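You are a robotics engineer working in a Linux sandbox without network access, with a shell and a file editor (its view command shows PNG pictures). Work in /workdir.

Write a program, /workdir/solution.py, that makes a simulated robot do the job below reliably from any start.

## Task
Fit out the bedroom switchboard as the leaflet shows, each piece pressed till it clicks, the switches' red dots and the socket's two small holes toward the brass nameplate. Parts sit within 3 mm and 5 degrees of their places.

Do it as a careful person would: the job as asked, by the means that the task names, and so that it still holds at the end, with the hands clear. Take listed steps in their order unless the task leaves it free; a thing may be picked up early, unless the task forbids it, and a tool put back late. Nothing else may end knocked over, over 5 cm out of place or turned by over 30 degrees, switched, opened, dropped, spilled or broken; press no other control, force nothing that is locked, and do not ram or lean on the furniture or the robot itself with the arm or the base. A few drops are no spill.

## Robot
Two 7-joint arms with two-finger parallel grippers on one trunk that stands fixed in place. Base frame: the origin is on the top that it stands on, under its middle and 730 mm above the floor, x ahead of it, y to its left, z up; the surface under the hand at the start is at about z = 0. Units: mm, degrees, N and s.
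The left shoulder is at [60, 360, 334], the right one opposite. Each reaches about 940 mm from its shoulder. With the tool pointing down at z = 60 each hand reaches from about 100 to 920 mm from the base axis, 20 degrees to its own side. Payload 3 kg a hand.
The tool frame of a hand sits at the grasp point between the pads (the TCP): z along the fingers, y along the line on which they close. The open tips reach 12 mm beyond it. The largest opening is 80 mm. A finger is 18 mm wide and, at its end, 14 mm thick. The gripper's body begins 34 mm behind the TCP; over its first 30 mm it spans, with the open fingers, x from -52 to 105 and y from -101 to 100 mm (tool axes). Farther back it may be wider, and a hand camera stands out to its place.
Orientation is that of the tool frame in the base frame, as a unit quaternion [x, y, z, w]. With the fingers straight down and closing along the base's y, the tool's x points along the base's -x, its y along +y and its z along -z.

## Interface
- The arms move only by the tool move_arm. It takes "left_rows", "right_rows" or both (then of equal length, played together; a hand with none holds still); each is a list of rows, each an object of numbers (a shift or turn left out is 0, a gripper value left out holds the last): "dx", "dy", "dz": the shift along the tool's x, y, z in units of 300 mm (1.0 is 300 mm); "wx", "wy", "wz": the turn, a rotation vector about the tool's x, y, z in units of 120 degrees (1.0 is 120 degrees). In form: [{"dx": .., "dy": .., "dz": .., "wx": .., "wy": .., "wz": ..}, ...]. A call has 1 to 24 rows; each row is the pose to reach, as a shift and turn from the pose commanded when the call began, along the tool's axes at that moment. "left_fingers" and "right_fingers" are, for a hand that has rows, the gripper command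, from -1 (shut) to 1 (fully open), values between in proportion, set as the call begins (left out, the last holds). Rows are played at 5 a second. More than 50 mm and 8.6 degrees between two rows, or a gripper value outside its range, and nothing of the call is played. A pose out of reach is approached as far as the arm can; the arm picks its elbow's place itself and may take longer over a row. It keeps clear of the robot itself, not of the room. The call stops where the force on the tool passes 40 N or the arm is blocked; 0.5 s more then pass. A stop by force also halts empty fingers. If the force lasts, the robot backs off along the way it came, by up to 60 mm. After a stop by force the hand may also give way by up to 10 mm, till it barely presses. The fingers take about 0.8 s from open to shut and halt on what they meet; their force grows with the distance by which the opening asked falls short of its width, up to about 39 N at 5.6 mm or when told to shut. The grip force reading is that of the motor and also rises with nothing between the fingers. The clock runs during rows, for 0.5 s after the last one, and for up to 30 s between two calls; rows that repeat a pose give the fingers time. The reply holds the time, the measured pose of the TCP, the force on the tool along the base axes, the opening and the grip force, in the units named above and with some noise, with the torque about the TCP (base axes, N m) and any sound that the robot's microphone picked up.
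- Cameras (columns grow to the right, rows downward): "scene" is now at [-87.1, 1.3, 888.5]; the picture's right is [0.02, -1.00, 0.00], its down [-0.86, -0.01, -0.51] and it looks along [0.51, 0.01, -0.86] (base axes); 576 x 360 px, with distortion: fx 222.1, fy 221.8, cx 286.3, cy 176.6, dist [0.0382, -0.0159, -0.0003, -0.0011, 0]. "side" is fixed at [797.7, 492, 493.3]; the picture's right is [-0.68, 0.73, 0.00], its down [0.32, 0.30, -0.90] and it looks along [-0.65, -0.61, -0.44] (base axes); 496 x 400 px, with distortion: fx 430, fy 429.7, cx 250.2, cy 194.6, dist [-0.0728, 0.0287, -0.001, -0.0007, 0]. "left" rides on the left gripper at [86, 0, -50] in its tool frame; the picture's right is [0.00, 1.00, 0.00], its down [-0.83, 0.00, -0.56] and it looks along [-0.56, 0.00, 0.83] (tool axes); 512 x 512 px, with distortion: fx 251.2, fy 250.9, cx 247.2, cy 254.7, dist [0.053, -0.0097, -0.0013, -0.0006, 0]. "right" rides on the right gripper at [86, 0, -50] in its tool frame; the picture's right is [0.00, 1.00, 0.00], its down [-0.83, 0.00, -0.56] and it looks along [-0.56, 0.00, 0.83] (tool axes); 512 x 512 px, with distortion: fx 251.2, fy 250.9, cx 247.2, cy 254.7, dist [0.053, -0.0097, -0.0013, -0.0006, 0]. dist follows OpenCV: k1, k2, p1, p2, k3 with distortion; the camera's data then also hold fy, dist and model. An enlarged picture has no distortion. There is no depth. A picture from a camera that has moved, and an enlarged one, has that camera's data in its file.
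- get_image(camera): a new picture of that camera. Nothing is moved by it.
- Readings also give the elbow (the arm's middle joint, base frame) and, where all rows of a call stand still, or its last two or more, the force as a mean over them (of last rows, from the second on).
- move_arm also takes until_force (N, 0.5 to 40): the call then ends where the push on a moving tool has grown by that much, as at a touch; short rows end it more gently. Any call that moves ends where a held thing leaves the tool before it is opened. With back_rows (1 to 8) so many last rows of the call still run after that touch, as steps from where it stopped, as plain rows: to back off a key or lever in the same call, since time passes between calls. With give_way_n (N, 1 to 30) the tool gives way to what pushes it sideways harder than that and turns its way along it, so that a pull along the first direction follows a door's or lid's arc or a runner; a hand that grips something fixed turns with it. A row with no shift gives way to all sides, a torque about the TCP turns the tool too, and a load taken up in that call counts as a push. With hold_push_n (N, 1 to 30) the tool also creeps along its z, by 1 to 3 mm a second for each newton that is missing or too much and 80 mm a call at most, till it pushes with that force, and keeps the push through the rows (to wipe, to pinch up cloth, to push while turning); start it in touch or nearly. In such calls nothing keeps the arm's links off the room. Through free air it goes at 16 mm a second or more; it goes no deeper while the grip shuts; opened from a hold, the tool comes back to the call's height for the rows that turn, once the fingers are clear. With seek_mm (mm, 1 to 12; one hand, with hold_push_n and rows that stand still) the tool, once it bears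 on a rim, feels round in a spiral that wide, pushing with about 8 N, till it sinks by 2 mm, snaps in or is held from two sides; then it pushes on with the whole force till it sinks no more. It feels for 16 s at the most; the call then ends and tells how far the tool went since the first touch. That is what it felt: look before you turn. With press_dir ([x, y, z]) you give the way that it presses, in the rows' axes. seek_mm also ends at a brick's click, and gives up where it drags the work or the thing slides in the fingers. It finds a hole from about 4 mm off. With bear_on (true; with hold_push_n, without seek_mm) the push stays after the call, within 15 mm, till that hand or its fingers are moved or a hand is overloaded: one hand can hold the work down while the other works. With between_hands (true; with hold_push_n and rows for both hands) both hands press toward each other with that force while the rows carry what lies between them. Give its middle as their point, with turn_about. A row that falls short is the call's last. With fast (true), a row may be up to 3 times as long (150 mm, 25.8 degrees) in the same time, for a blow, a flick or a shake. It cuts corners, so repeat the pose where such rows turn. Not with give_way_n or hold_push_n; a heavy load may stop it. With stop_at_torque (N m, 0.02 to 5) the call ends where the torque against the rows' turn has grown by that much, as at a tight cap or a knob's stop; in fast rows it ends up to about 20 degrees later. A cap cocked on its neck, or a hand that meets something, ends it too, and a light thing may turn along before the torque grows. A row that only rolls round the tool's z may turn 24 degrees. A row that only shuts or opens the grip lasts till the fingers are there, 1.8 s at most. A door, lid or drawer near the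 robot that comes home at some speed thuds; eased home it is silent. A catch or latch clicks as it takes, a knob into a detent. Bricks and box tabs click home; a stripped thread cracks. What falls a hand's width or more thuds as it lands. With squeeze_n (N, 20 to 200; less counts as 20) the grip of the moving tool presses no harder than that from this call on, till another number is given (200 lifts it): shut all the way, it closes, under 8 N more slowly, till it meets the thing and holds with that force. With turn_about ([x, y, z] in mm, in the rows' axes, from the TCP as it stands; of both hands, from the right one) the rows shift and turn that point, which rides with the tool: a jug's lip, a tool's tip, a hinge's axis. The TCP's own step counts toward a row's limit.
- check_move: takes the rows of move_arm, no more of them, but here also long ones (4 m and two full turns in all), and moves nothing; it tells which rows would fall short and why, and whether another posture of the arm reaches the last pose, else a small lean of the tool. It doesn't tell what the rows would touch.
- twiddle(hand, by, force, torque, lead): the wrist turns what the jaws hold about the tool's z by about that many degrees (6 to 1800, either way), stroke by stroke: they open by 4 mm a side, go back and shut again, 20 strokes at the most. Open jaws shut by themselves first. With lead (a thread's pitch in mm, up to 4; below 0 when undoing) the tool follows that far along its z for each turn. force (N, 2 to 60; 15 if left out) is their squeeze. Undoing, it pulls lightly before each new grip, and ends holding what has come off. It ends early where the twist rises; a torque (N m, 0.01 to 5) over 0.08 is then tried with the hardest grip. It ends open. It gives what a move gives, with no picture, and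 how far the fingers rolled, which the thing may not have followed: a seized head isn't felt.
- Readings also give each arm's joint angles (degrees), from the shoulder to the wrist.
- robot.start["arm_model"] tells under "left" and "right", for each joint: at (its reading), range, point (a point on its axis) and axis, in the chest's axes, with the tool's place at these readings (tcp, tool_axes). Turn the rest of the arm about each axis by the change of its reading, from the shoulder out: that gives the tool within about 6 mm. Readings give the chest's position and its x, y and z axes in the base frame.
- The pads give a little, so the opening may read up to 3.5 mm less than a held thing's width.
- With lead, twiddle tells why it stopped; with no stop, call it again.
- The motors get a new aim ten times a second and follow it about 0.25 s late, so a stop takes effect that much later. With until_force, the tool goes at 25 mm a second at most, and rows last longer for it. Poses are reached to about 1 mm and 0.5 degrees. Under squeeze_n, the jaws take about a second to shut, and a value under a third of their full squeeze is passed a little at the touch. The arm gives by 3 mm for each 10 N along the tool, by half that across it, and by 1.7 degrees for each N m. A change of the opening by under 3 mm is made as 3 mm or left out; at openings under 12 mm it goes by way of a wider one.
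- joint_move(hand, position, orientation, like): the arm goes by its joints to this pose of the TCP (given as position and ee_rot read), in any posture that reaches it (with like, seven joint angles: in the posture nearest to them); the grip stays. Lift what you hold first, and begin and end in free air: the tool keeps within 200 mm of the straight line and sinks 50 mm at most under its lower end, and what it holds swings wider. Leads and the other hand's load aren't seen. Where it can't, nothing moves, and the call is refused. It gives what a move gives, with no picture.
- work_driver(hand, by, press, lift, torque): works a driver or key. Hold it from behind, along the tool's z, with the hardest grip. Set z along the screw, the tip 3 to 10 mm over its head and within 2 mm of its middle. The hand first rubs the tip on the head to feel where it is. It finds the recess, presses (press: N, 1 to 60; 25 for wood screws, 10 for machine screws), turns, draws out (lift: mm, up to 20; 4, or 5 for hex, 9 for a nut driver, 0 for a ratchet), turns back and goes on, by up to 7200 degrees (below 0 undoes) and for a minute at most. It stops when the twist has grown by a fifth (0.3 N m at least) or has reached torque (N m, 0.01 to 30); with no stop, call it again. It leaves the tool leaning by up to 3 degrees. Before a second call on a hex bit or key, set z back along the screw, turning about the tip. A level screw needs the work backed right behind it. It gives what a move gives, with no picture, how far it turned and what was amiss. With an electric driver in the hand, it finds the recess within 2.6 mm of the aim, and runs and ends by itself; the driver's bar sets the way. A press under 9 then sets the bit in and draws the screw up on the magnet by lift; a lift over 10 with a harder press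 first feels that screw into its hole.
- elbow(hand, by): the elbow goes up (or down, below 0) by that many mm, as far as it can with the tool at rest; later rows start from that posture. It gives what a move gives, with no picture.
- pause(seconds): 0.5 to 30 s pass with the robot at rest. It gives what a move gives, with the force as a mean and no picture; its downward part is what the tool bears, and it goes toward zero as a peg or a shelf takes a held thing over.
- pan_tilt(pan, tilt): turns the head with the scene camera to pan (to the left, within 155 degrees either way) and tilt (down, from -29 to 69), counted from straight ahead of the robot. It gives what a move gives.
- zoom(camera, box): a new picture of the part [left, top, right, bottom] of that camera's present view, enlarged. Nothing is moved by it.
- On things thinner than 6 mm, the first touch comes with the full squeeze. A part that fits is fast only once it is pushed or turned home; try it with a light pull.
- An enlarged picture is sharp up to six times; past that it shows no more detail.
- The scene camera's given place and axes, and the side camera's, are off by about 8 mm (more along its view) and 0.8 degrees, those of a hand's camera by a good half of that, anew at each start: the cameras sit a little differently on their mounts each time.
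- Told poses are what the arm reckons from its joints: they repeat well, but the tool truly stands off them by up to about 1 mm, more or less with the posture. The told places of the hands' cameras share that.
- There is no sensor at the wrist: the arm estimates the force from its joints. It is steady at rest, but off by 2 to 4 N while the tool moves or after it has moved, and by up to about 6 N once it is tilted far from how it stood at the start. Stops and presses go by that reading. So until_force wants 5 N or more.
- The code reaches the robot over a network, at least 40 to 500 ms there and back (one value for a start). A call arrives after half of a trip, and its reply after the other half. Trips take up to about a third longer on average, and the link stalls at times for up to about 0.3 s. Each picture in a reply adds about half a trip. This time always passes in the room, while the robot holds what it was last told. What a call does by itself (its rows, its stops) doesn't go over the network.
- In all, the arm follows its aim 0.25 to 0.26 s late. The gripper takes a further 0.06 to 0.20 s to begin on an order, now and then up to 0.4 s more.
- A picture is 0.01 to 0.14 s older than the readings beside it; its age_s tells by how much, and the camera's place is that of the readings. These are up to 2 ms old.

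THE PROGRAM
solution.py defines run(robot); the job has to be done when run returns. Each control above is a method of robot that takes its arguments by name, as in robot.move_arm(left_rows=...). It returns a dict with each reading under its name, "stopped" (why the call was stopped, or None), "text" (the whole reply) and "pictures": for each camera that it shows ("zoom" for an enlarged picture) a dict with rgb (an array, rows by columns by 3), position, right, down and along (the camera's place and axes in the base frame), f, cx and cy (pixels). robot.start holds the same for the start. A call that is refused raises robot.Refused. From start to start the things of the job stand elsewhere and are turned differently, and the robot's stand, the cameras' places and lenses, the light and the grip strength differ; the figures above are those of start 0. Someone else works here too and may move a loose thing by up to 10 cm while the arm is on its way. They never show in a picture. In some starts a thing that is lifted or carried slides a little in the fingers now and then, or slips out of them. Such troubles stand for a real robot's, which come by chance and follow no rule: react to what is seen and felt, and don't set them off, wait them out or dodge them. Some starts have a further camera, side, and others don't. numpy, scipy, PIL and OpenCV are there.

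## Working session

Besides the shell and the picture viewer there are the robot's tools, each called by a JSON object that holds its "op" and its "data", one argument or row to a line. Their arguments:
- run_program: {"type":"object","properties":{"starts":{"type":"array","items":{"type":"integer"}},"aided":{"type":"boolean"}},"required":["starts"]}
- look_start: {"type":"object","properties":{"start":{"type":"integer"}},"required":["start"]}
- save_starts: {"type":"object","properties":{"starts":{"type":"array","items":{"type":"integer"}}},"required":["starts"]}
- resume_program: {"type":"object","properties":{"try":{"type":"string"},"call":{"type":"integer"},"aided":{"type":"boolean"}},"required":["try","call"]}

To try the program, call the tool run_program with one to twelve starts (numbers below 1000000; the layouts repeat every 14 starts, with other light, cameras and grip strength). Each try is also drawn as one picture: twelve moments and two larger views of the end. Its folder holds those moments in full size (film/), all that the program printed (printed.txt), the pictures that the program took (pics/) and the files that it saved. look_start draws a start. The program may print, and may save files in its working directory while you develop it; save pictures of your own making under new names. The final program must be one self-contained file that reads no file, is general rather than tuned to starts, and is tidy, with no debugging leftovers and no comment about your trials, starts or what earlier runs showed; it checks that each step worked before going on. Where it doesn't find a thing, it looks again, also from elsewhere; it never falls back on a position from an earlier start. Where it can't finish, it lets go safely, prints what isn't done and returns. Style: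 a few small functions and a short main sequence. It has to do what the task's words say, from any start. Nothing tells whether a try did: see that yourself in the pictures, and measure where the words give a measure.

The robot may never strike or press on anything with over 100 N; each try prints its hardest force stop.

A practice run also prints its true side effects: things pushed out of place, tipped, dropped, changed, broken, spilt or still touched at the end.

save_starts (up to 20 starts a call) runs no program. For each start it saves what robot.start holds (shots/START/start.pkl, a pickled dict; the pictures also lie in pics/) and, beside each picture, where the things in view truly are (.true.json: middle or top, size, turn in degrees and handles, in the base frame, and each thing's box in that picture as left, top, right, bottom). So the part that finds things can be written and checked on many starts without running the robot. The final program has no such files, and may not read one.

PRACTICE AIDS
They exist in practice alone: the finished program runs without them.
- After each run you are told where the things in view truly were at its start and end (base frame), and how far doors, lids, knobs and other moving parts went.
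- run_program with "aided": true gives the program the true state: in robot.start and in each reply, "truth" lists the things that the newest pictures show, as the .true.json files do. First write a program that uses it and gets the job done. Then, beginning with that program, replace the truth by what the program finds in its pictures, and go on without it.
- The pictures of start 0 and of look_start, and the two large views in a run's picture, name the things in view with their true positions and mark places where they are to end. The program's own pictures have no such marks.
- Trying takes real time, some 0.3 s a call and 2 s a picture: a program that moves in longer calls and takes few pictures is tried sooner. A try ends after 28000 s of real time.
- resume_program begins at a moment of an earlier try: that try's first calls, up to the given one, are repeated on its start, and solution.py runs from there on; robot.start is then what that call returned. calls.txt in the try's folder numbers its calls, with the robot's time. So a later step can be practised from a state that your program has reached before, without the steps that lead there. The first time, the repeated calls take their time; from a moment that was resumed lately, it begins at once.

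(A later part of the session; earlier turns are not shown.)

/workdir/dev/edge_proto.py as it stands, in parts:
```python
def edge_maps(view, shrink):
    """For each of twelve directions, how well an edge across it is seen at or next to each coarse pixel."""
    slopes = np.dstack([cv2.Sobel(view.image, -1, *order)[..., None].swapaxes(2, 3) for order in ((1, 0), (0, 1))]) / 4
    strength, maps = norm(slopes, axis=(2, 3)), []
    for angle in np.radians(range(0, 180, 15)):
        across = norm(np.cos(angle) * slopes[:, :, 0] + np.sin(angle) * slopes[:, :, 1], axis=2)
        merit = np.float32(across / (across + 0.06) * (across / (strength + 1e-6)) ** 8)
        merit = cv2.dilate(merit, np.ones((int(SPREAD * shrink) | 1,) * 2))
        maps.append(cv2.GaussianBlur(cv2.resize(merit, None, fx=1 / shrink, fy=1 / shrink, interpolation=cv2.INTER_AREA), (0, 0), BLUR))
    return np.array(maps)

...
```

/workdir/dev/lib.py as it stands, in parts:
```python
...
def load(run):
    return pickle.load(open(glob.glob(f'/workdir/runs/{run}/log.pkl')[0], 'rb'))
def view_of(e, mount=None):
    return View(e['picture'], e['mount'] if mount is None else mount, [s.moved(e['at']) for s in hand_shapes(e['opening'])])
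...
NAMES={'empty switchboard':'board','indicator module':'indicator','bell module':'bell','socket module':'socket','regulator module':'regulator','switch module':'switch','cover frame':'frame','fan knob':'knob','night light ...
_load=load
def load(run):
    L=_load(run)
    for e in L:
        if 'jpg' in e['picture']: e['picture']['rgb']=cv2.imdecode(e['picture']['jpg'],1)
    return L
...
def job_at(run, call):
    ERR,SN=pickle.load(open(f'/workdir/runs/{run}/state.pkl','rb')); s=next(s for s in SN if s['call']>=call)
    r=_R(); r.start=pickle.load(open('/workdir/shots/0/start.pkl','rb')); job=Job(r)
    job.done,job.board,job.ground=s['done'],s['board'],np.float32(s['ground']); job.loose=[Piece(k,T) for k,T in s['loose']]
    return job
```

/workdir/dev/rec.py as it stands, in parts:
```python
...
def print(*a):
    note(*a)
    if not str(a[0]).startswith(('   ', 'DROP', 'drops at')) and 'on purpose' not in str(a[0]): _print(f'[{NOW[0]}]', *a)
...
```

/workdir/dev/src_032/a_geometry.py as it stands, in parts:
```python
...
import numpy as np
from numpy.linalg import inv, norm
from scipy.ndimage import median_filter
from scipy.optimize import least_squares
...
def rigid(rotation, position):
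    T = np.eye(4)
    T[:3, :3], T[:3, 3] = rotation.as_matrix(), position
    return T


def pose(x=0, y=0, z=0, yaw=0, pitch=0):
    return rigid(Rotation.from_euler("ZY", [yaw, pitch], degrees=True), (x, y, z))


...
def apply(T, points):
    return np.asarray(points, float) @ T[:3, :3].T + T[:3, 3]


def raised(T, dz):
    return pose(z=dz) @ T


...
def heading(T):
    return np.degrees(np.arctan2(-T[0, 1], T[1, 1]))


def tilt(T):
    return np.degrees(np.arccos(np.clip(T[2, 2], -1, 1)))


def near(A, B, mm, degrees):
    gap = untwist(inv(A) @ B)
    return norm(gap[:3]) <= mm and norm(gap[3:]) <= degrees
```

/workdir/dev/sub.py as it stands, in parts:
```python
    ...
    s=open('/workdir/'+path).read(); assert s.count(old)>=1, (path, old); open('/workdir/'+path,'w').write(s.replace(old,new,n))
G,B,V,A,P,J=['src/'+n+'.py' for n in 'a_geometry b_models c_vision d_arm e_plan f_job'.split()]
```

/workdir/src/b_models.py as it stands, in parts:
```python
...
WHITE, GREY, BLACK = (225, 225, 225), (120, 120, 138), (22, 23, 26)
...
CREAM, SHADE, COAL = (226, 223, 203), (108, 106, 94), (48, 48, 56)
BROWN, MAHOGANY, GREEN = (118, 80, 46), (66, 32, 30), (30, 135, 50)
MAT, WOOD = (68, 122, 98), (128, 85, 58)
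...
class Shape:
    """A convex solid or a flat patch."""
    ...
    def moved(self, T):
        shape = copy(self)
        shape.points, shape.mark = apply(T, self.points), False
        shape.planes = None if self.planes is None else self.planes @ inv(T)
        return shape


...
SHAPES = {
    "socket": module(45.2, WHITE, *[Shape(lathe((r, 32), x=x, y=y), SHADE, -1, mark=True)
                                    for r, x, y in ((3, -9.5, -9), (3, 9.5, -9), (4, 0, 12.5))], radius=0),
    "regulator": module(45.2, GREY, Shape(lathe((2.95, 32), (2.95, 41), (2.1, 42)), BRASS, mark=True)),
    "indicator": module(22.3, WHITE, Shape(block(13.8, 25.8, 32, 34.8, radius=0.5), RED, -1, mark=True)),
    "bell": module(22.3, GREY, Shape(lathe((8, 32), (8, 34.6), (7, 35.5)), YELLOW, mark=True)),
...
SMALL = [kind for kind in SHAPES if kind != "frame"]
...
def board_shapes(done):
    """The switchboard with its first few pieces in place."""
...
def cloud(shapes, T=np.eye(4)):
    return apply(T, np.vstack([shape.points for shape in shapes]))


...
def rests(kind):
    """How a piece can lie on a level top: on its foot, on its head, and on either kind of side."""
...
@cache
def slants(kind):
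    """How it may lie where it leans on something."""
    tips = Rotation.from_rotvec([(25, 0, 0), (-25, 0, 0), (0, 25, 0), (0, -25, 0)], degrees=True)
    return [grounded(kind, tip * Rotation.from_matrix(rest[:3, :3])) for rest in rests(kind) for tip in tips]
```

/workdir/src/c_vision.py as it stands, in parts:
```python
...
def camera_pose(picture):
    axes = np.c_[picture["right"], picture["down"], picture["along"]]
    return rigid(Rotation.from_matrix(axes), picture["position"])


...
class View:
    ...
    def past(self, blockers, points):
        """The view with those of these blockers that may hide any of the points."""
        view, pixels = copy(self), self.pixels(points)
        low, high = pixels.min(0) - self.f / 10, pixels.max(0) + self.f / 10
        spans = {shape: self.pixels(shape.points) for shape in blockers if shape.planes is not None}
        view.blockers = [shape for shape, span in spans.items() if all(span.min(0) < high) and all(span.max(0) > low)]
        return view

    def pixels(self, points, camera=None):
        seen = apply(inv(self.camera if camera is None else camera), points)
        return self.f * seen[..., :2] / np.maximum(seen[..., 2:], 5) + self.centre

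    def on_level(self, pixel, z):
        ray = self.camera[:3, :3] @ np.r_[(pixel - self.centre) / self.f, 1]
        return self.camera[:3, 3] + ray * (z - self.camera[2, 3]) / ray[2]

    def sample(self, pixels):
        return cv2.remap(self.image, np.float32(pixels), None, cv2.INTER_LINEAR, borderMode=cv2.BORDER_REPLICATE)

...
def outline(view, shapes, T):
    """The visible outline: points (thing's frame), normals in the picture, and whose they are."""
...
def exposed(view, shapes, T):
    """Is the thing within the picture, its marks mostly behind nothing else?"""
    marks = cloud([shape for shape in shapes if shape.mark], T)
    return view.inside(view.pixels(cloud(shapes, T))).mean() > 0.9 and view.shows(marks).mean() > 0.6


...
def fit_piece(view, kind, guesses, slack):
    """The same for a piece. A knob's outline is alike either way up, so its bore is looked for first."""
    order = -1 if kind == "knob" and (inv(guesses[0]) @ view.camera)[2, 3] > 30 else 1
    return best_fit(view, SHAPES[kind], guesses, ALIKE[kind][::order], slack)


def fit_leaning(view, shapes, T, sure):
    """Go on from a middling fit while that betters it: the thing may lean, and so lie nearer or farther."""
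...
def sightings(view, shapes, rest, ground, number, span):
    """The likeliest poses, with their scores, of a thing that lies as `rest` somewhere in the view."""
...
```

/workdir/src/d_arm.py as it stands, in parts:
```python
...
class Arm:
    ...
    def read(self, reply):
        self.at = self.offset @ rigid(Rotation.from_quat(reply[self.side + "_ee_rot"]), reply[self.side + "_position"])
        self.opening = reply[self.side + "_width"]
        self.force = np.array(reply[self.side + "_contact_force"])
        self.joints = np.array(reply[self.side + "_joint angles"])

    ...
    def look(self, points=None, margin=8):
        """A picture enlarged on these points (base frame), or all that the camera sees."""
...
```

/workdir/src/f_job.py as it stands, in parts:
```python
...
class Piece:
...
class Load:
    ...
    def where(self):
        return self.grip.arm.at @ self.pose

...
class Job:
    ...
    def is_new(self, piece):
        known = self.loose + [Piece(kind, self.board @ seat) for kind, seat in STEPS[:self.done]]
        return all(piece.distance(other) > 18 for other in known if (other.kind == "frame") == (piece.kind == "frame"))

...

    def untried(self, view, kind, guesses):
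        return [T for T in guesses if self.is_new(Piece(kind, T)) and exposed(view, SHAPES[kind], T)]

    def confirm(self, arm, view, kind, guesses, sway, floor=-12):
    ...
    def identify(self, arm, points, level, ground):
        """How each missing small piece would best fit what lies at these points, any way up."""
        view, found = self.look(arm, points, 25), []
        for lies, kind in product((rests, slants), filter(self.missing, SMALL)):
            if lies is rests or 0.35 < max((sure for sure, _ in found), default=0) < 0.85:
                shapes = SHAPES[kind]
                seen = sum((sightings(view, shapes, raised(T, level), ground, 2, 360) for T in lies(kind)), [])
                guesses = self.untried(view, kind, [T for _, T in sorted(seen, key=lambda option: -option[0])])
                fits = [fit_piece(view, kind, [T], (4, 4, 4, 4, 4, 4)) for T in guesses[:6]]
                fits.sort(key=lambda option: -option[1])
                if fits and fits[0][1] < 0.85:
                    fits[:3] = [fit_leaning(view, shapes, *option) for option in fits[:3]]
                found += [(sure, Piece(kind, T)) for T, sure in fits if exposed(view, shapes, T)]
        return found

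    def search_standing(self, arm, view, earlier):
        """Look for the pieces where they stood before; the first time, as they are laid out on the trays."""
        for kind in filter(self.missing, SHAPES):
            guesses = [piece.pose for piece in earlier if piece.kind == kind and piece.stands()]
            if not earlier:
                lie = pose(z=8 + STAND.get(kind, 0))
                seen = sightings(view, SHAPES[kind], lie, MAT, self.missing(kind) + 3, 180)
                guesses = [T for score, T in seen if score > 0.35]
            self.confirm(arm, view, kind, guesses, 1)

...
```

```bash
cd /workdir; cat > dev/ident_set.py <<'E'
exec(open('/workdir/dev/lib.py').read())
import random; random.seed(2); out=[]
for d in sorted(glob.glob('/workdir/runs/03[0-9]_*')+glob.glob('/workdir/runs/02[0-9]_*')):
    try: L=_load(d[14:])
    except Exception as ex: continue
    seen={}; board=None; empt=[]
    for n,e in enumerate(L):
        b=[f for f in e['fits'] if f['name'].startswith('board') and f['sure']>.7]
        if b: b=max(b,key=lambda f:f['sure']); board=(int(b['name'][5:]),pose(*b['T'][:2,3],0,heading(b['T'])))
        if 'identify' not in e['why'] or not e.get('truth') or not e['fits'] or len({f['name'] for f in e['fits']})>1: continue
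        k=e['fits'][0]['name']; cam=camera_pose(e['picture']); hit=None
        bl=e['fits'][0]['blockers'] or []
        for t in e['truth']:
            if NAMES.get(t['name'])!=k: continue
            p=apply(inv(cam),[t['centre']])[0]; px=e['picture']['f']*p[:2]/p[2]+(e['picture']['cx'],e['picture']['cy'])
            known=any(norm(q.mean(0)-t['centre'])<14 for q in bl)
            if (abs(px-256)<165).all() and not known: hit=t
        low=cloud(SHAPES[k],e['fits'][0]['guess'])[:,2].min(); level=min((0,8,18,55),key=lambda o:abs(o-low))
        e2=dict(e); e2['block']=bl; e2['best']=max(f['sure'] for f in e['fits']); e2['fits']=[]
        case=(d[14:],n,k,hit,e2,board,level)
        if hit:
            lean=min(abs(hit['tilt']-tilt(r)) for r in rests(k))>5
            key=(k,tuple(np.round(np.array(hit['centre'])/5))); seen[key]=seen.get(key,0)+1
            if lean and seen[key]<=3 and not d.endswith('030_start74') or not lean and seen[key]==1 and e2['best']<.8: out.append(case)
        elif e2['best']>.6 and d[14:17]>='031': empt.append(case)
    out+=random.sample(empt,min(len(empt),2))
pickle.dump(out,open('/tmp/ident_set.pkl','wb')); print(len(out),sum(c[3] is None for c in out))
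E
python3 dev/ident_set.py
python3 - <<'E'
def sub(path, old, new, n=1):
    s=open(path).read(); assert s.count(old)==n, (old, s.count(old)); open(path,'w').write(s.replace(old,new))
B,V,A,P,J=[f'/workdir/src/{n}.py' for n in ('b_models','c_vision','d_arm','e_plan','f_job')]
s=open(B).read(); open(B,'w').write(s[:s.index('\n\n@cache\ndef slants')])
open(V,'a').write('''

def traced(view, shapes):
    """The mask of the pixels on the outlines of these shapes (base frame)."""
    mask = np.zeros(view.image.shape[:2], np.uint8)
    for pixel in np.int32(view.pixels(outline(view, shapes, np.eye(4))[0])):
        cv2.circle(mask, pixel.tolist(), 5, 1, -1)
    return mask


def edge_maps(view, known, shrink):
    """For twelve directions and each coarse pixel: above zero where an unknown edge across it is near."""
    down, right = np.gradient(view.image, axis=(0, 1))
    maps = []
    for angle in np.radians(range(0, 180, 15)):
        across = norm(np.cos(angle) * right + np.sin(angle) * down, axis=2)
        merit = across / (across + 0.03) * (across / (norm([down, right], axis=(0, 3)) + 1e-6)) ** 8
        merit = cv2.dilate(np.float32(np.where(known, np.minimum(merit, 0.35), merit)), np.ones((int(shrink) | 1,) * 2))
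        merit = cv2.resize(merit, None, fx=1 / shrink, fy=1 / shrink, interpolation=cv2.INTER_AREA)
        maps.append(np.pad(cv2.GaussianBlur(merit, (0, 0), 0.6), 40) - 0.35)
    return np.array(maps)


def attitudes(view, shapes, known, z):
    """Poses any way up of a thing with its middle at that height, the one that meets the most edges first."""
    centre, bare = cloud(shapes).mean(0), view.past([], cloud(shapes))
    pixel = np.array(view.image.shape[1::-1]) / 2
    spot = view.on_level(pixel, z)
    shrink = 2 * view.f / apply(inv(view.camera), spot)[2]
    maps = edge_maps(view, known, shrink)
    windows = sliding_window_view(maps, np.subtract(maps.shape[1:], 80), (1, 2))
    found = []
    for k in np.arange(300) + 0.5:      # an even spread of directions to see the thing from
        turn = view.camera @ pose(pitch=np.degrees(np.arccos(1 - k / 150))) @ pose(yaw=137.5 * k)
        T = rigid(Rotation.from_matrix(turn[:3, :3]), spot) @ pose(*-centre)
        points, normals, _ = (part[::max(1, round(shrink / 5))] for part in outline(bare, shapes, T))
        offsets, angles = (view.pixels(apply(T, points)) - pixel) @ (1, 1j) / shrink, np.angle(normals @ (1, 1j))
        for roll in np.radians(range(0, 360, 12)):
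            at = (offsets * np.exp(1j * roll) + 40 + 40j).round()
            score = windows[np.int32(np.round((angles + roll) * 12 / np.pi)) % 12, np.int32(at.imag), np.int32(at.real)]
            score = score.sum(0)
            found.append((score.max(), np.unravel_index(score.argmax(), score.shape)[::-1], roll, T))
    for _, cell, roll, T in sorted(found, key=lambda option: -option[0])[:300]:
        place = view.on_level(shrink * np.add(cell, 0.5), z)
        yield rigid(Rotation.from_rotvec(roll * view.camera[:3, 2]), place) @ pose(*-spot) @ T
''')
sub('/workdir/src/a_geometry.py','from numpy.linalg import inv, norm\n','from numpy.lib.stride_tricks import sliding_window_view\nfrom numpy.linalg import inv, norm\n')
s=open(J).read(); a=s.index('        view, found = self.look(arm, points, 25), []'); b=s.index('    def search_standing')
open(J,'w').write(s[:a]+'''        view, found = self.look(arm, points, 25), []
        known = traced(view, view.blockers)
        for by_edges, kind in product((False, True), filter(self.missing, SMALL)):
            if by_edges and any(sure > 0.85 for sure, _ in found):
                break
            shapes = SHAPES[kind]
            if by_edges:
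                guesses = attitudes(view, shapes, known, level + 18)
            else:
                seen = sum((sightings(view, shapes, raised(T, level), ground, 2, 360) for T in rests(kind)), [])
                guesses = [T for _, T in sorted(seen, key=lambda option: -option[0])]
            fits = [fit_piece(view, kind, [T], (4, 4, 4, 4, 4, 4)) for T in self.untried(view, kind, guesses, NUM)]
            fits.sort(key=lambda option: -option[1])
            if fits and fits[0][1] < 0.85:
                fits[:LN] = [fit_leaning(view, shapes, *option) for option in fits[:LN]]
            for T, sure in fits:
                if exposed(view, shapes, T) and overlap(view, shapes, T, known) < 0.4:
                    found.append((sure, Piece(kind, T)))
        return found

'''+s[b:])
sub(J,'''    def untried(self, view, kind, guesses):
        return [T for T in guesses if self.is_new(Piece(kind, T)) and exposed(view, SHAPES[kind], T)]
''','''    def untried(self, view, kind, guesses, number=12):
        """The first few guesses that are in view and are neither a known piece nor like one another."""
        kept = []
        for T in guesses:
            fresh = len(kept) < number and not any(near(T, other, 4, 20) for other in kept)
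            if fresh and self.is_new(Piece(kind, T)) and exposed(view, SHAPES[kind], T):
                kept.append(T)
        return kept
''')
sub(V,'''def edge_maps(''','''def overlap(view, shapes, T, mask):
    """The part of a thing's outline that lies on the mask."""
    return mask[tuple(np.int32(view.pixels(apply(T, outline(view, shapes, T)[0]))).T[::-1])].mean()


NUM, LN = 8, 4


def edge_maps(''')
E
cat > dev/ident_test.py <<'E'
exec(open('/workdir/dev/lib.py').read())
if len(sys.argv)>2: exec(sys.argv[2])
job=job_at('032_start99',100)
for run,n,kind,t,e,(done,board),level in pickle.load(open('/tmp/ident_set.pkl','rb'))[int(sys.argv[1])::2]:
    e['picture']['rgb']=cv2.imdecode(e['picture']['jpg'],1)
    v=view_of(e); bs=[s.moved(board) for s in board_shapes(done)]
    v.blockers+=[Shape(p,BLACK) for p in e['block'] if not any(len(p)==len(s.points) and abs(p-s.points).max()<6 for s in bs)]+bs
    job.look=lambda *a,**k: v; job.missing=lambda k: int(k==kind); job.is_new=lambda p: True
    t0=time.time(); found=job.identify(None,None,level,{0:WOOD,8:MAT,18:MAHOGANY,55:CREAM}[level])
    sure,p=max(found,key=lambda o:o[0],default=(0,Piece(kind,pose()))); c=cloud(SHAPES[kind]); c=apply(p.pose,(c.min(0)+c.max(0))/2)
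    ok=t is not None and norm(c-t['centre'])<7 and abs(tilt(p.pose)-t['tilt'])<8; acc=sure>(.8 if level>8 else .68)
    there=t is not None and norm(c[:2]-t['centre'][:2])<15
    print('OK   ' if ok and acc else 'ROUGH' if acc and there else 'FALSE' if acc else 'none ' if t is None else 'MISS ',run,n,kind,level,f"old {e['best']:.2f} new {sure:.2f}",c.round(),f"t{tilt(p.pose):.0f}",t and (t['centre'],t['tilt']),f"{time.time()-t0:.0f}s",flush=True)
E
(OMP_NUM_THREADS=1 timeout 520 python3 dev/ident_test.py 0 > /tmp/l0.txt 2>&1 &  OMP_NUM_THREADS=1 timeout 520 python3 dev/ident_test.py 1 > /tmp/l1.txt 2>&1; wait); cat /tmp/l0.txt /tmp/l1.txt | sort | cut -c1-130
```

```text
57 17
FALSE 031_start84 31 socket 0 old 0.72 new 0.70 [197. 166.  17.] t179 None 6s
FALSE 032_start99 60 indicator 0 old 0.71 new 0.80 [232.  81.  41.] t34 None 20s
FALSE 033_start104 262 light 0 old 0.68 new 0.77 [411. 485.  28.] t5 None 10s
FALSE 033_start105 61 socket 0 old 0.63 new 0.75 [ 413. -343.   24.] t152 None 11s
FALSE 033_start108 70 indicator 0 old 0.69 new 0.72 [193. 118.   7.] t75 None 10s
MISS  020_start40 90 switch 0 old 0.70 new 0.45 [214. 422.  22.] t111 ([209.0, 425.0, 14.0], 105) 12s
MISS  021_start47 83 indicator 55 old 0.62 new 0.68 [493. 362.  75.] t76 ([468.0, 358.0, 11.0], 84) 15s
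MISS  021_start52 134 light 8 old 0.29 new 0.52 [ 317. -196.   39.] t11 ([294.0, -170.0, 18.0], 90) 4s
MISS  032_start99 56 indicator 0 old 0.61 new 0.61 [211. 104.  22.] t172 ([226.0, 132.0, 70.0], 180) 17s
MISS  033_start105 65 socket 55 old 0.89 new 0.72 [ 223. -110.   86.] t166 ([203.0, -52.0, 59.0], 28) 15s
MISS  033_start112 110 switch 0 old 0.26 new 0.30 [423. -95.  13.] t40 ([431.0, -87.0, 11.0], 84) 3s
OK    020_start40 113 switch 0 old 0.84 new 0.87 [210. 426.  15.] t104 ([209.0, 425.0, 14.0], 105) 4s
OK    020_start40 71 switch 0 old 0.82 new 0.83 [210. 426.  16.] t104 ([209.0, 425.0, 14.0], 105) 12s
OK    020_start43 73 switch 0 old 0.78 new 0.81 [373. 178.  10.] t88 ([374.0, 179.0, 11.0], 84) 9s
OK    021_start49 70 regulator 0 old 0.93 new 0.90 [322.  81.  27.] t11 ([322.0, 82.0, 27.0], 13) 1s
OK    026_start58 102 light 8 old 0.62 new 0.98 [ 420. -220.   25.] t107 ([420.0, -221.0, 27.0], 106) 3s
OK    030_start71 109 switch 0 old 0.80 new 0.79 [463. 220.  11.] t84 ([464.0, 220.0, 11.0], 84) 5s
OK    030_start73 109 light 8 old 0.68 new 0.89 [ 375. -437.   30.] t110 ([374.0, -439.0, 28.0], 111) 3s
OK    032_start100 45 socket 0 old 0.69 new 0.93 [315. 165.  25.] t100 ([316.0, 166.0, 25.0], 101) 9s
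OK    032_start92 104 indicator 0 old 0.77 new 0.80 [ 313. -127.   11.] t88 ([313.0, -129.0, 11.0], 84) 8s
OK    032_start93 234 light 8 old 0.52 new 0.95 [ 360. -420.   30.] t122 ([361.0, -419.0, 32.0], 122) 5s
OK    032_start93 237 light 8 old 0.52 new 0.98 [ 361. -419.   32.] t122 ([361.0, -419.0, 32.0], 122) 5s
OK    032_start93 268 light 8 old 0.59 new 0.99 [ 361. -420.   30.] t122 ([361.0, -419.0, 32.0], 122) 10s
OK    032_start96 122 regulator 55 old 0.47 new 0.90 [210. -62.  64.] t28 ([210.0, -62.0, 63.0], 28) 7s
OK    032_start96 154 regulator 55 old 0.63 new 0.99 [210. -63.  63.] t27 ([210.0, -62.0, 63.0], 28) 11s
OK    032_start96 86 regulator 55 old 0.52 new 0.94 [210. -63.  64.] t28 ([210.0, -62.0, 63.0], 28) 15s
OK    032_start99 250 knob 8 old 0.80 new 0.80 [379. 240.  16.] t180 ([379.0, 240.0, 17.0], 180) 6s
OK    033_start104 87 switch 0 old 0.74 new 0.73 [ 316. -323.   14.] t74 ([316.0, -323.0, 15.0], 71) 9s
OK    033_start105 95 socket 55 old 0.52 new 0.94 [202. -52.  59.] t27 ([203.0, -52.0, 59.0], 28) 12s
OK    033_start105 96 socket 55 old 0.82 new 0.94 [202. -52.  59.] t27 ([203.0, -52.0, 59.0], 28) 13s
OK    033_start109 97 switch 0 old 0.76 new 0.78 [392. -87.  14.] t84 ([393.0, -87.0, 11.0], 84) 10s
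OK    033_start111 42 socket 0 old 0.60 new 0.98 [213. 199.  23.] t165 ([213.0, 199.0, 23.0], 165) 12s
OK    033_start111 45 socket 0 old 0.23 new 0.98 [214. 198.  26.] t167 ([213.0, 199.0, 23.0], 165) 3s
OK    033_start112 211 switch 0 old 0.77 new 0.77 [342. -62.  13.] t84 ([344.0, -59.0, 11.0], 84) 14s
OK    033_start112 305 light 0 old 0.97 new 0.96 [295. -14.  18.] t96 ([295.0, -13.0, 15.0], 96) 6s
OK    033_start112 93 switch 8 old 0.75 new 0.70 [213. 149.  18.] t81 ([214.0, 147.0, 19.0], 84) 9s
OK    033_start113 208 light 0 old 0.45 new 0.97 [488.  59.  18.] t112 ([487.0, 59.0, 20.0], 110) 5s
OK    033_start113 214 light 0 old 0.28 new 0.94 [487.  62.  18.] t110 ([487.0, 59.0, 20.0], 110) 4s
OK    033_start114 116 switch 0 old 0.99 new 0.99 [433. 246.  22.] t18 ([433.0, 247.0, 23.0], 18) 2s
ROUGH 030_start79 101 knob 0 old 0.76 new 0.84 [ 305. -108.   15.] t8 ([304.0, -112.0, 9.0], 0) 9s
ROUGH 032_start96 44 socket 8 old 0.78 new 0.83 [302. 352.  47.] t179 ([301.0, 352.0, 24.0], 0) 15s
ROUGH 033_start110 58 indicator 0 old 0.80 new 0.75 [336.  52.  21.] t81 ([337.0, 53.0, 11.0], 84) 13s
ROUGH 033_start111 48 socket 0 old 0.20 new 0.90 [217. 192.  30.] t156 ([213.0, 199.0, 23.0], 165) 14s
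ROUGH 033_start113 221 light 0 old 0.33 new 0.70 [487.  67.  16.] t107 ([487.0, 59.0, 20.0], 110) 10s
ROUGH 033_start114 77 switch 0 old 0.98 new 0.73 [435. 245.  26.] t162 ([433.0, 247.0, 23.0], 18) 8s
none  031_start85 119 switch 0 old 0.61 new 0.64 [215. 157.  20.] t14 None 12s
none  032_start93 282 light 55 old 0.61 new 0.36 [ 204. -153.   81.] t27 None 25s
none  032_start93 364 light 55 old 0.61 new 0.35 [ 190. -153.   80.] t16 None 24s
none  032_start94 57 socket 55 old 0.85 new 0.71 [228.  78.  87.] t162 None 18s
none  032_start96 152 regulator 55 old 0.65 new 0.72 [253. 111.  85.] t169 None 14s
none  033_start104 393 light 55 old 0.88 new 0.55 [ 234. -182.   96.] t21 None 18s
none  033_start105 318 socket 18 old 0.64 new 0.62 [ 207. -156.   56.] t80 None 9s
none  033_start110 126 switch 0 old 0.69 new 0.34 [218. 159.  20.] t113 None 5s
none  033_start111 148 socket 55 old 0.71 new 0.52 [216. -30.  82.] t143 None 21s
none  033_start111 240 socket 55 old 0.92 new 0.47 [217. -30.  82.] t144 None 19s
none  033_start113 349 light 55 old 0.71 new 0.48 [213.  -5.  82.] t24 None 19s
none  033_start113 350 light 55 old 0.62 new 0.53 [228. -67.  65.] t175 None 22s
```

```bash
cd /workdir && ls src dev && wc -l src/*.py && cat dev/build.sh && cat src/a_geometry.py src/b_models.py
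```

```text
dev:
base.py
best.py
bore.py
build.sh
cm.py
collect.py
core0.py
drop.py
drop2.py
drop3.py
edge_proto.py
err.py
exp1.py
expo.py
fdrops.py
ff.py
ff2.py
flips.py
ground_test.py
ident_set.py
ident_test.py
j6.py
k1.py
k2.py
kin.py
leaf.py
lean2.py
lean3.py
lean4.py
lean5.py
lean6.py
lean_set.py
lib.py
low.py
low2.py
m1.py
m2.py
m3.py
mis.py
mkresume.py
mount006.npy
mount007.npy
mounts008.pkl
moved.py
off.py
ortho.py
p105.py
p83.py
p90.py
p91.py
plan_test.py
raw.py
rec.py
resume.py
seeks.py
shade.py
sheet.py
show.py
slides.py
src_017
src_018
src_020
src_026
src_027
src_030
src_032
stops.py
stray1.py
stray2.py
sub.py
t1.py
t10.py
t2.py
t3.py
t4.py
t5.py
t6.py
t7.py
t8.py
t9.py
tips.py
touch.py
tr.sh
tumble_far.py
tumble_test.py
way_test.py
wb.py
wide.py

src:
a_geometry.py
b_models.py
c_vision.py
d_arm.py
e_plan.py
f_job.py
   85 src/a_geometry.py
  125 src/b_models.py
  332 src/c_vision.py
  201 src/d_arm.py
  179 src/e_plan.py
  502 src/f_job.py
 1424 total
#!/bin/sh
cd /workdir
if [ "$1" = final ]; then cat src/[a-z]_*.py > solution.py; else cat src/[a-z]_*.py $1 dev/rec.py > solution.py; fi
python3 -c "import ast;ast.parse(open('solution.py').read())" && wc -l solution.py
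"""Fit out the bedroom switchboard as its leaflet shows.

Every thing is a set of convex shapes whose outline is fitted to the edges in the
hand cameras' pictures. A piece goes straight to its seat where one hand reaches
both, else by way of a free spot on the table. Lengths are in mm, angles in degrees.
"""
from contextlib import suppress
from copy import copy
from dataclasses import dataclass
from functools import cache
from heapq import heappop, heappush
from itertools import count, product

import cv2
import numpy as np
from numpy.lib.stride_tricks import sliding_window_view
from numpy.linalg import inv, norm
from scipy.ndimage import median_filter
from scipy.optimize import least_squares
from scipy.spatial import ConvexHull
from scipy.spatial.transform import Rotation


class Setback(Exception):
    """A step did not work out; it may be tried again after a new look."""


# ---------------------------------------------------------------- poses (4 x 4)

def unit(vectors):
    return vectors / (norm(vectors, axis=-1, keepdims=True) + 1e-9)


def rigid(rotation, position):
    T = np.eye(4)
    T[:3, :3], T[:3, 3] = rotation.as_matrix(), position
    return T


def pose(x=0, y=0, z=0, yaw=0, pitch=0):
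    return rigid(Rotation.from_euler("ZY", [yaw, pitch], degrees=True), (x, y, z))


def turns(*yaws):
    return [pose(yaw=yaw) for yaw in yaws]


def hand_pose(x, y, z, yaw, lean=0):
    """Fingers down; a lean points them toward the side that the camera is on."""
    return pose(x, y, z, yaw, 180 + lean)


def twist(v):
    return rigid(Rotation.from_rotvec(v[3:6], degrees=True), v[:3])


def untwist(T):
    return np.r_[T[:3, 3], Rotation.from_matrix(T[:3, :3]).as_rotvec(degrees=True)]


def apply(T, points):
    return np.asarray(points, float) @ T[:3, :3].T + T[:3, 3]


def raised(T, dz):
    return pose(z=dz) @ T


def at_least(T, z):
    return raised(T, max(0, z - T[2, 3]))


def heading(T):
    return np.degrees(np.arctan2(-T[0, 1], T[1, 1]))


def tilt(T):
    return np.degrees(np.arccos(np.clip(T[2, 2], -1, 1)))


def near(A, B, mm, degrees):
    gap = untwist(inv(A) @ B)
    return norm(gap[:3]) <= mm and norm(gap[3:]) <= degrees


# ---------------------------------------------------------------- the things

WHITE, GREY, BLACK = (225, 225, 225), (120, 120, 138), (22, 23, 26)
RED, YELLOW, BRASS = (210, 32, 32), (222, 188, 45), (175, 135, 45)
CREAM, SHADE, COAL = (226, 223, 203), (108, 106, 94), (48, 48, 56)
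BROWN, MAHOGANY, GREEN = (118, 80, 46), (66, 32, 30), (30, 135, 50)
MAT, WOOD = (68, 122, 98), (128, 85, 58)


@dataclass(eq=False)
class Shape:
    """A convex solid or a flat patch."""
    points: np.ndarray
    colour: tuple
    shade: int = 0          # +1: brighter than what lies round it, -1: darker
    weight: float = 1.0     # how far its outline is trusted
    mark: bool = False      # tells its thing from others, so it has to be seen

    def __post_init__(self):
        flat = np.linalg.matrix_rank(self.points - self.points[0], 1e-3) < 3
        self.planes = None if flat else np.unique(ConvexHull(self.points).equations.round(4), axis=0)

    def moved(self, T):
        shape = copy(self)
        shape.points, shape.mark = apply(T, self.points), False
        shape.planes = None if self.planes is None else self.planes @ inv(T)
        return shape


def block(width, depth, low, high, x=0, y=0, radius=0):
    corners = np.array(list(product((-1, 1), repeat=3)))[:, None]
    ball = np.array([d for d in product(range(3), repeat=3) if 1 in d], float)
    ball = radius * unit(ball) if radius else np.zeros((1, 3))
    half = np.array([width, depth, high - low]) / 2 - radius
    return (corners * (half + ball)).reshape(-1, 3) + (x, y, (low + high) / 2)


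def lathe(*rings, x=0, y=0):
    a = np.linspace(0, 2 * np.pi, 24, endpoint=False)
    return np.vstack([np.c_[x + r * np.cos(a), y + r * np.sin(a), 0 * a + z] for r, z in rings])


def module(width, colour, *features, radius=1):
    body = np.vstack([block(width - 3.6, 38.7, 3, 20), block(width - 5.6, 36.7, 0, 0)])
    flange = Shape(block(width, 45, 20, 32, radius=radius), colour, int(colour == WHITE), mark=True)
    return [Shape(body, BLACK, -1), flange, *features]


def frame_bar(width, depth, x, y):
    """One of the cover frame's four bars, which shows best by its top."""
    return [Shape(block(width, depth, 0, 9, x, y), BROWN, weight=0),
            Shape(block(width, depth, 9, 9, x, y), BROWN, mark=True)]


ROCKER = np.vstack([block(18, 0, 32, 36.4, y=-16.9), block(18, 0, 32, 32.9, y=16.9)])
DOT = apply(pose(0, -11.4, 37.1, 90, 6), lathe((3.55, 0), (3.55, -0.7)))
SHAPES = {
    "socket": module(45.2, WHITE, *[Shape(lathe((r, 32), x=x, y=y), SHADE, -1, mark=True)
                                    for r, x, y in ((3, -9.5, -9), (3, 9.5, -9), (4, 0, 12.5))], radius=0),
    "regulator": module(45.2, GREY, Shape(lathe((2.95, 32), (2.95, 41), (2.1, 42)), BRASS, mark=True)),
    "indicator": module(22.3, WHITE, Shape(block(13.8, 25.8, 32, 34.8, radius=0.5), RED, -1, mark=True)),
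    "bell": module(22.3, GREY, Shape(lathe((8, 32), (8, 34.6), (7, 35.5)), YELLOW, mark=True)),
    "switch": module(22.3, WHITE, Shape(ROCKER, WHITE, weight=0), Shape(DOT, RED, -1, mark=True)),
    "frame": [*frame_bar(208.4, 6.5, 0, -26.75), *frame_bar(208.4, 6.5, 0, 26.75),
              *frame_bar(20.8, 60, -114.6, 0), *frame_bar(20.8, 60, 114.6, 0)],
    "knob": [Shape(lathe((14.9, 0), (14.9, 14), (10, 17)), COAL, -1, mark=True), Shape(lathe((4.1, 0)), BLACK, -1)],
    "light": [*[Shape(lathe((1.5, 0), (2.45, 2), (2.45, 15), x=x), BRASS, weight=0.3) for x in (-9.5, 9.5)],
              Shape(block(36.2, 24.2, 15, 37, radius=3.1), WHITE, mark=True),
              Shape(lathe((7.5, 37), (13.3, 52), (13, 59.5), (5, 67)), GREEN, weight=0.5, mark=True)],
}

# The turns of a piece that are easily mistaken for one another, and those with which it fits its seat.
ALIKE = dict.fromkeys(SHAPES, turns(0)) | {"socket": turns(0, 90, 180, 270), "regulator": turns(0, 90),
                                           "switch": turns(0, 180), "knob": [pose(), pose(z=17, pitch=180)]}
SAME = dict.fromkeys(SHAPES, turns(0, 180)) | {"socket": turns(0), "switch": turns(0),
                                               "knob": turns(*range(0, 360, 30))}
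SMALL = [kind for kind in SHAPES if kind != "frame"]
STAND = {"frame": 8, "light": 3}                    # how high their holders lift them
ENTRY = {"frame": 12, "knob": 10, "light": 15}      # how deep they go in (else 20)
CAUGHT = {"frame": 4.5, "knob": 7, "light": 12}     # stopped higher above the seat, they are caught on it (else 17)

# The leaflet's steps: what goes where on the board (x along it, -y toward the nameplate).
STEPS = [("socket", pose(-34.5, 0, 32)), ("regulator", pose(80.5, 0, 32)),
         ("indicator", pose(-92, 0, 32)), ("bell", pose(23, 0, 32)),
         ("switch", pose(-69, 0, 32)), ("switch", pose(0, 0, 32)), ("switch", pose(46, 0, 32)),
         ("frame", pose(0, 0, 52)), ("knob", pose(80.5, 0, 64)), ("light", pose(-34.5, -9, 49))]


@cache
def board_shapes(done):
    """The switchboard with its first few pieces in place."""
    shapes = [Shape(block(290, 110, 0, 18), MAHOGANY, weight=0),
              Shape(block(70, 14, 18.8, 18.8, y=-42.5), YELLOW, 1),
              Shape(block(250, 60, 18, 52), CREAM, 1)]
    for kind, seat in STEPS[done:7]:
        width = np.ptp(SHAPES[kind][0].points[:, 0]) + 1
        shapes.append(Shape(block(width, 39.7, 52, 52, x=seat[0, 3]), SHADE, -1))
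    return shapes + [shape.moved(seat) for kind, seat in STEPS[:done] for shape in SHAPES[kind]]


def cloud(shapes, T=np.eye(4)):
    return apply(T, np.vstack([shape.points for shape in shapes]))


@cache
def middle(kind):
    """A piece's centre of mass."""
    solids = [shape.points for shape in SHAPES[kind] if shape.planes is not None]
    return np.average([(p.min(0) + p.max(0)) / 2 for p in solids], 0, [ConvexHull(p).volume for p in solids])


def grounded(kind, turn):
    """The piece so turned, touching the level z = 0, its middle over the origin."""
    T = rigid(turn, -turn.apply(middle(kind)))
    return raised(T, -cloud(SHAPES[kind], T)[:, 2].min())


@cache
def rests(kind):
    """How a piece can lie on a level top: on its foot, on its head, and on either kind of side."""
    faces = ConvexHull(cloud(SHAPES[kind]) - middle(kind)).equations
    downs = [faces[np.argmax(faces[:, 3] - 100 * (faces[:, :3] @ side < 0.85)), :3] for side in np.eye(3)[::-1]]
    toppled = [grounded(kind, Rotation.align_vectors([(0, 0, -1)], [down])[0]) for down in downs]
    return [pose()] + {"frame": [], "light": toppled[1:], "knob": toppled[:2]}.get(kind, toppled)
```

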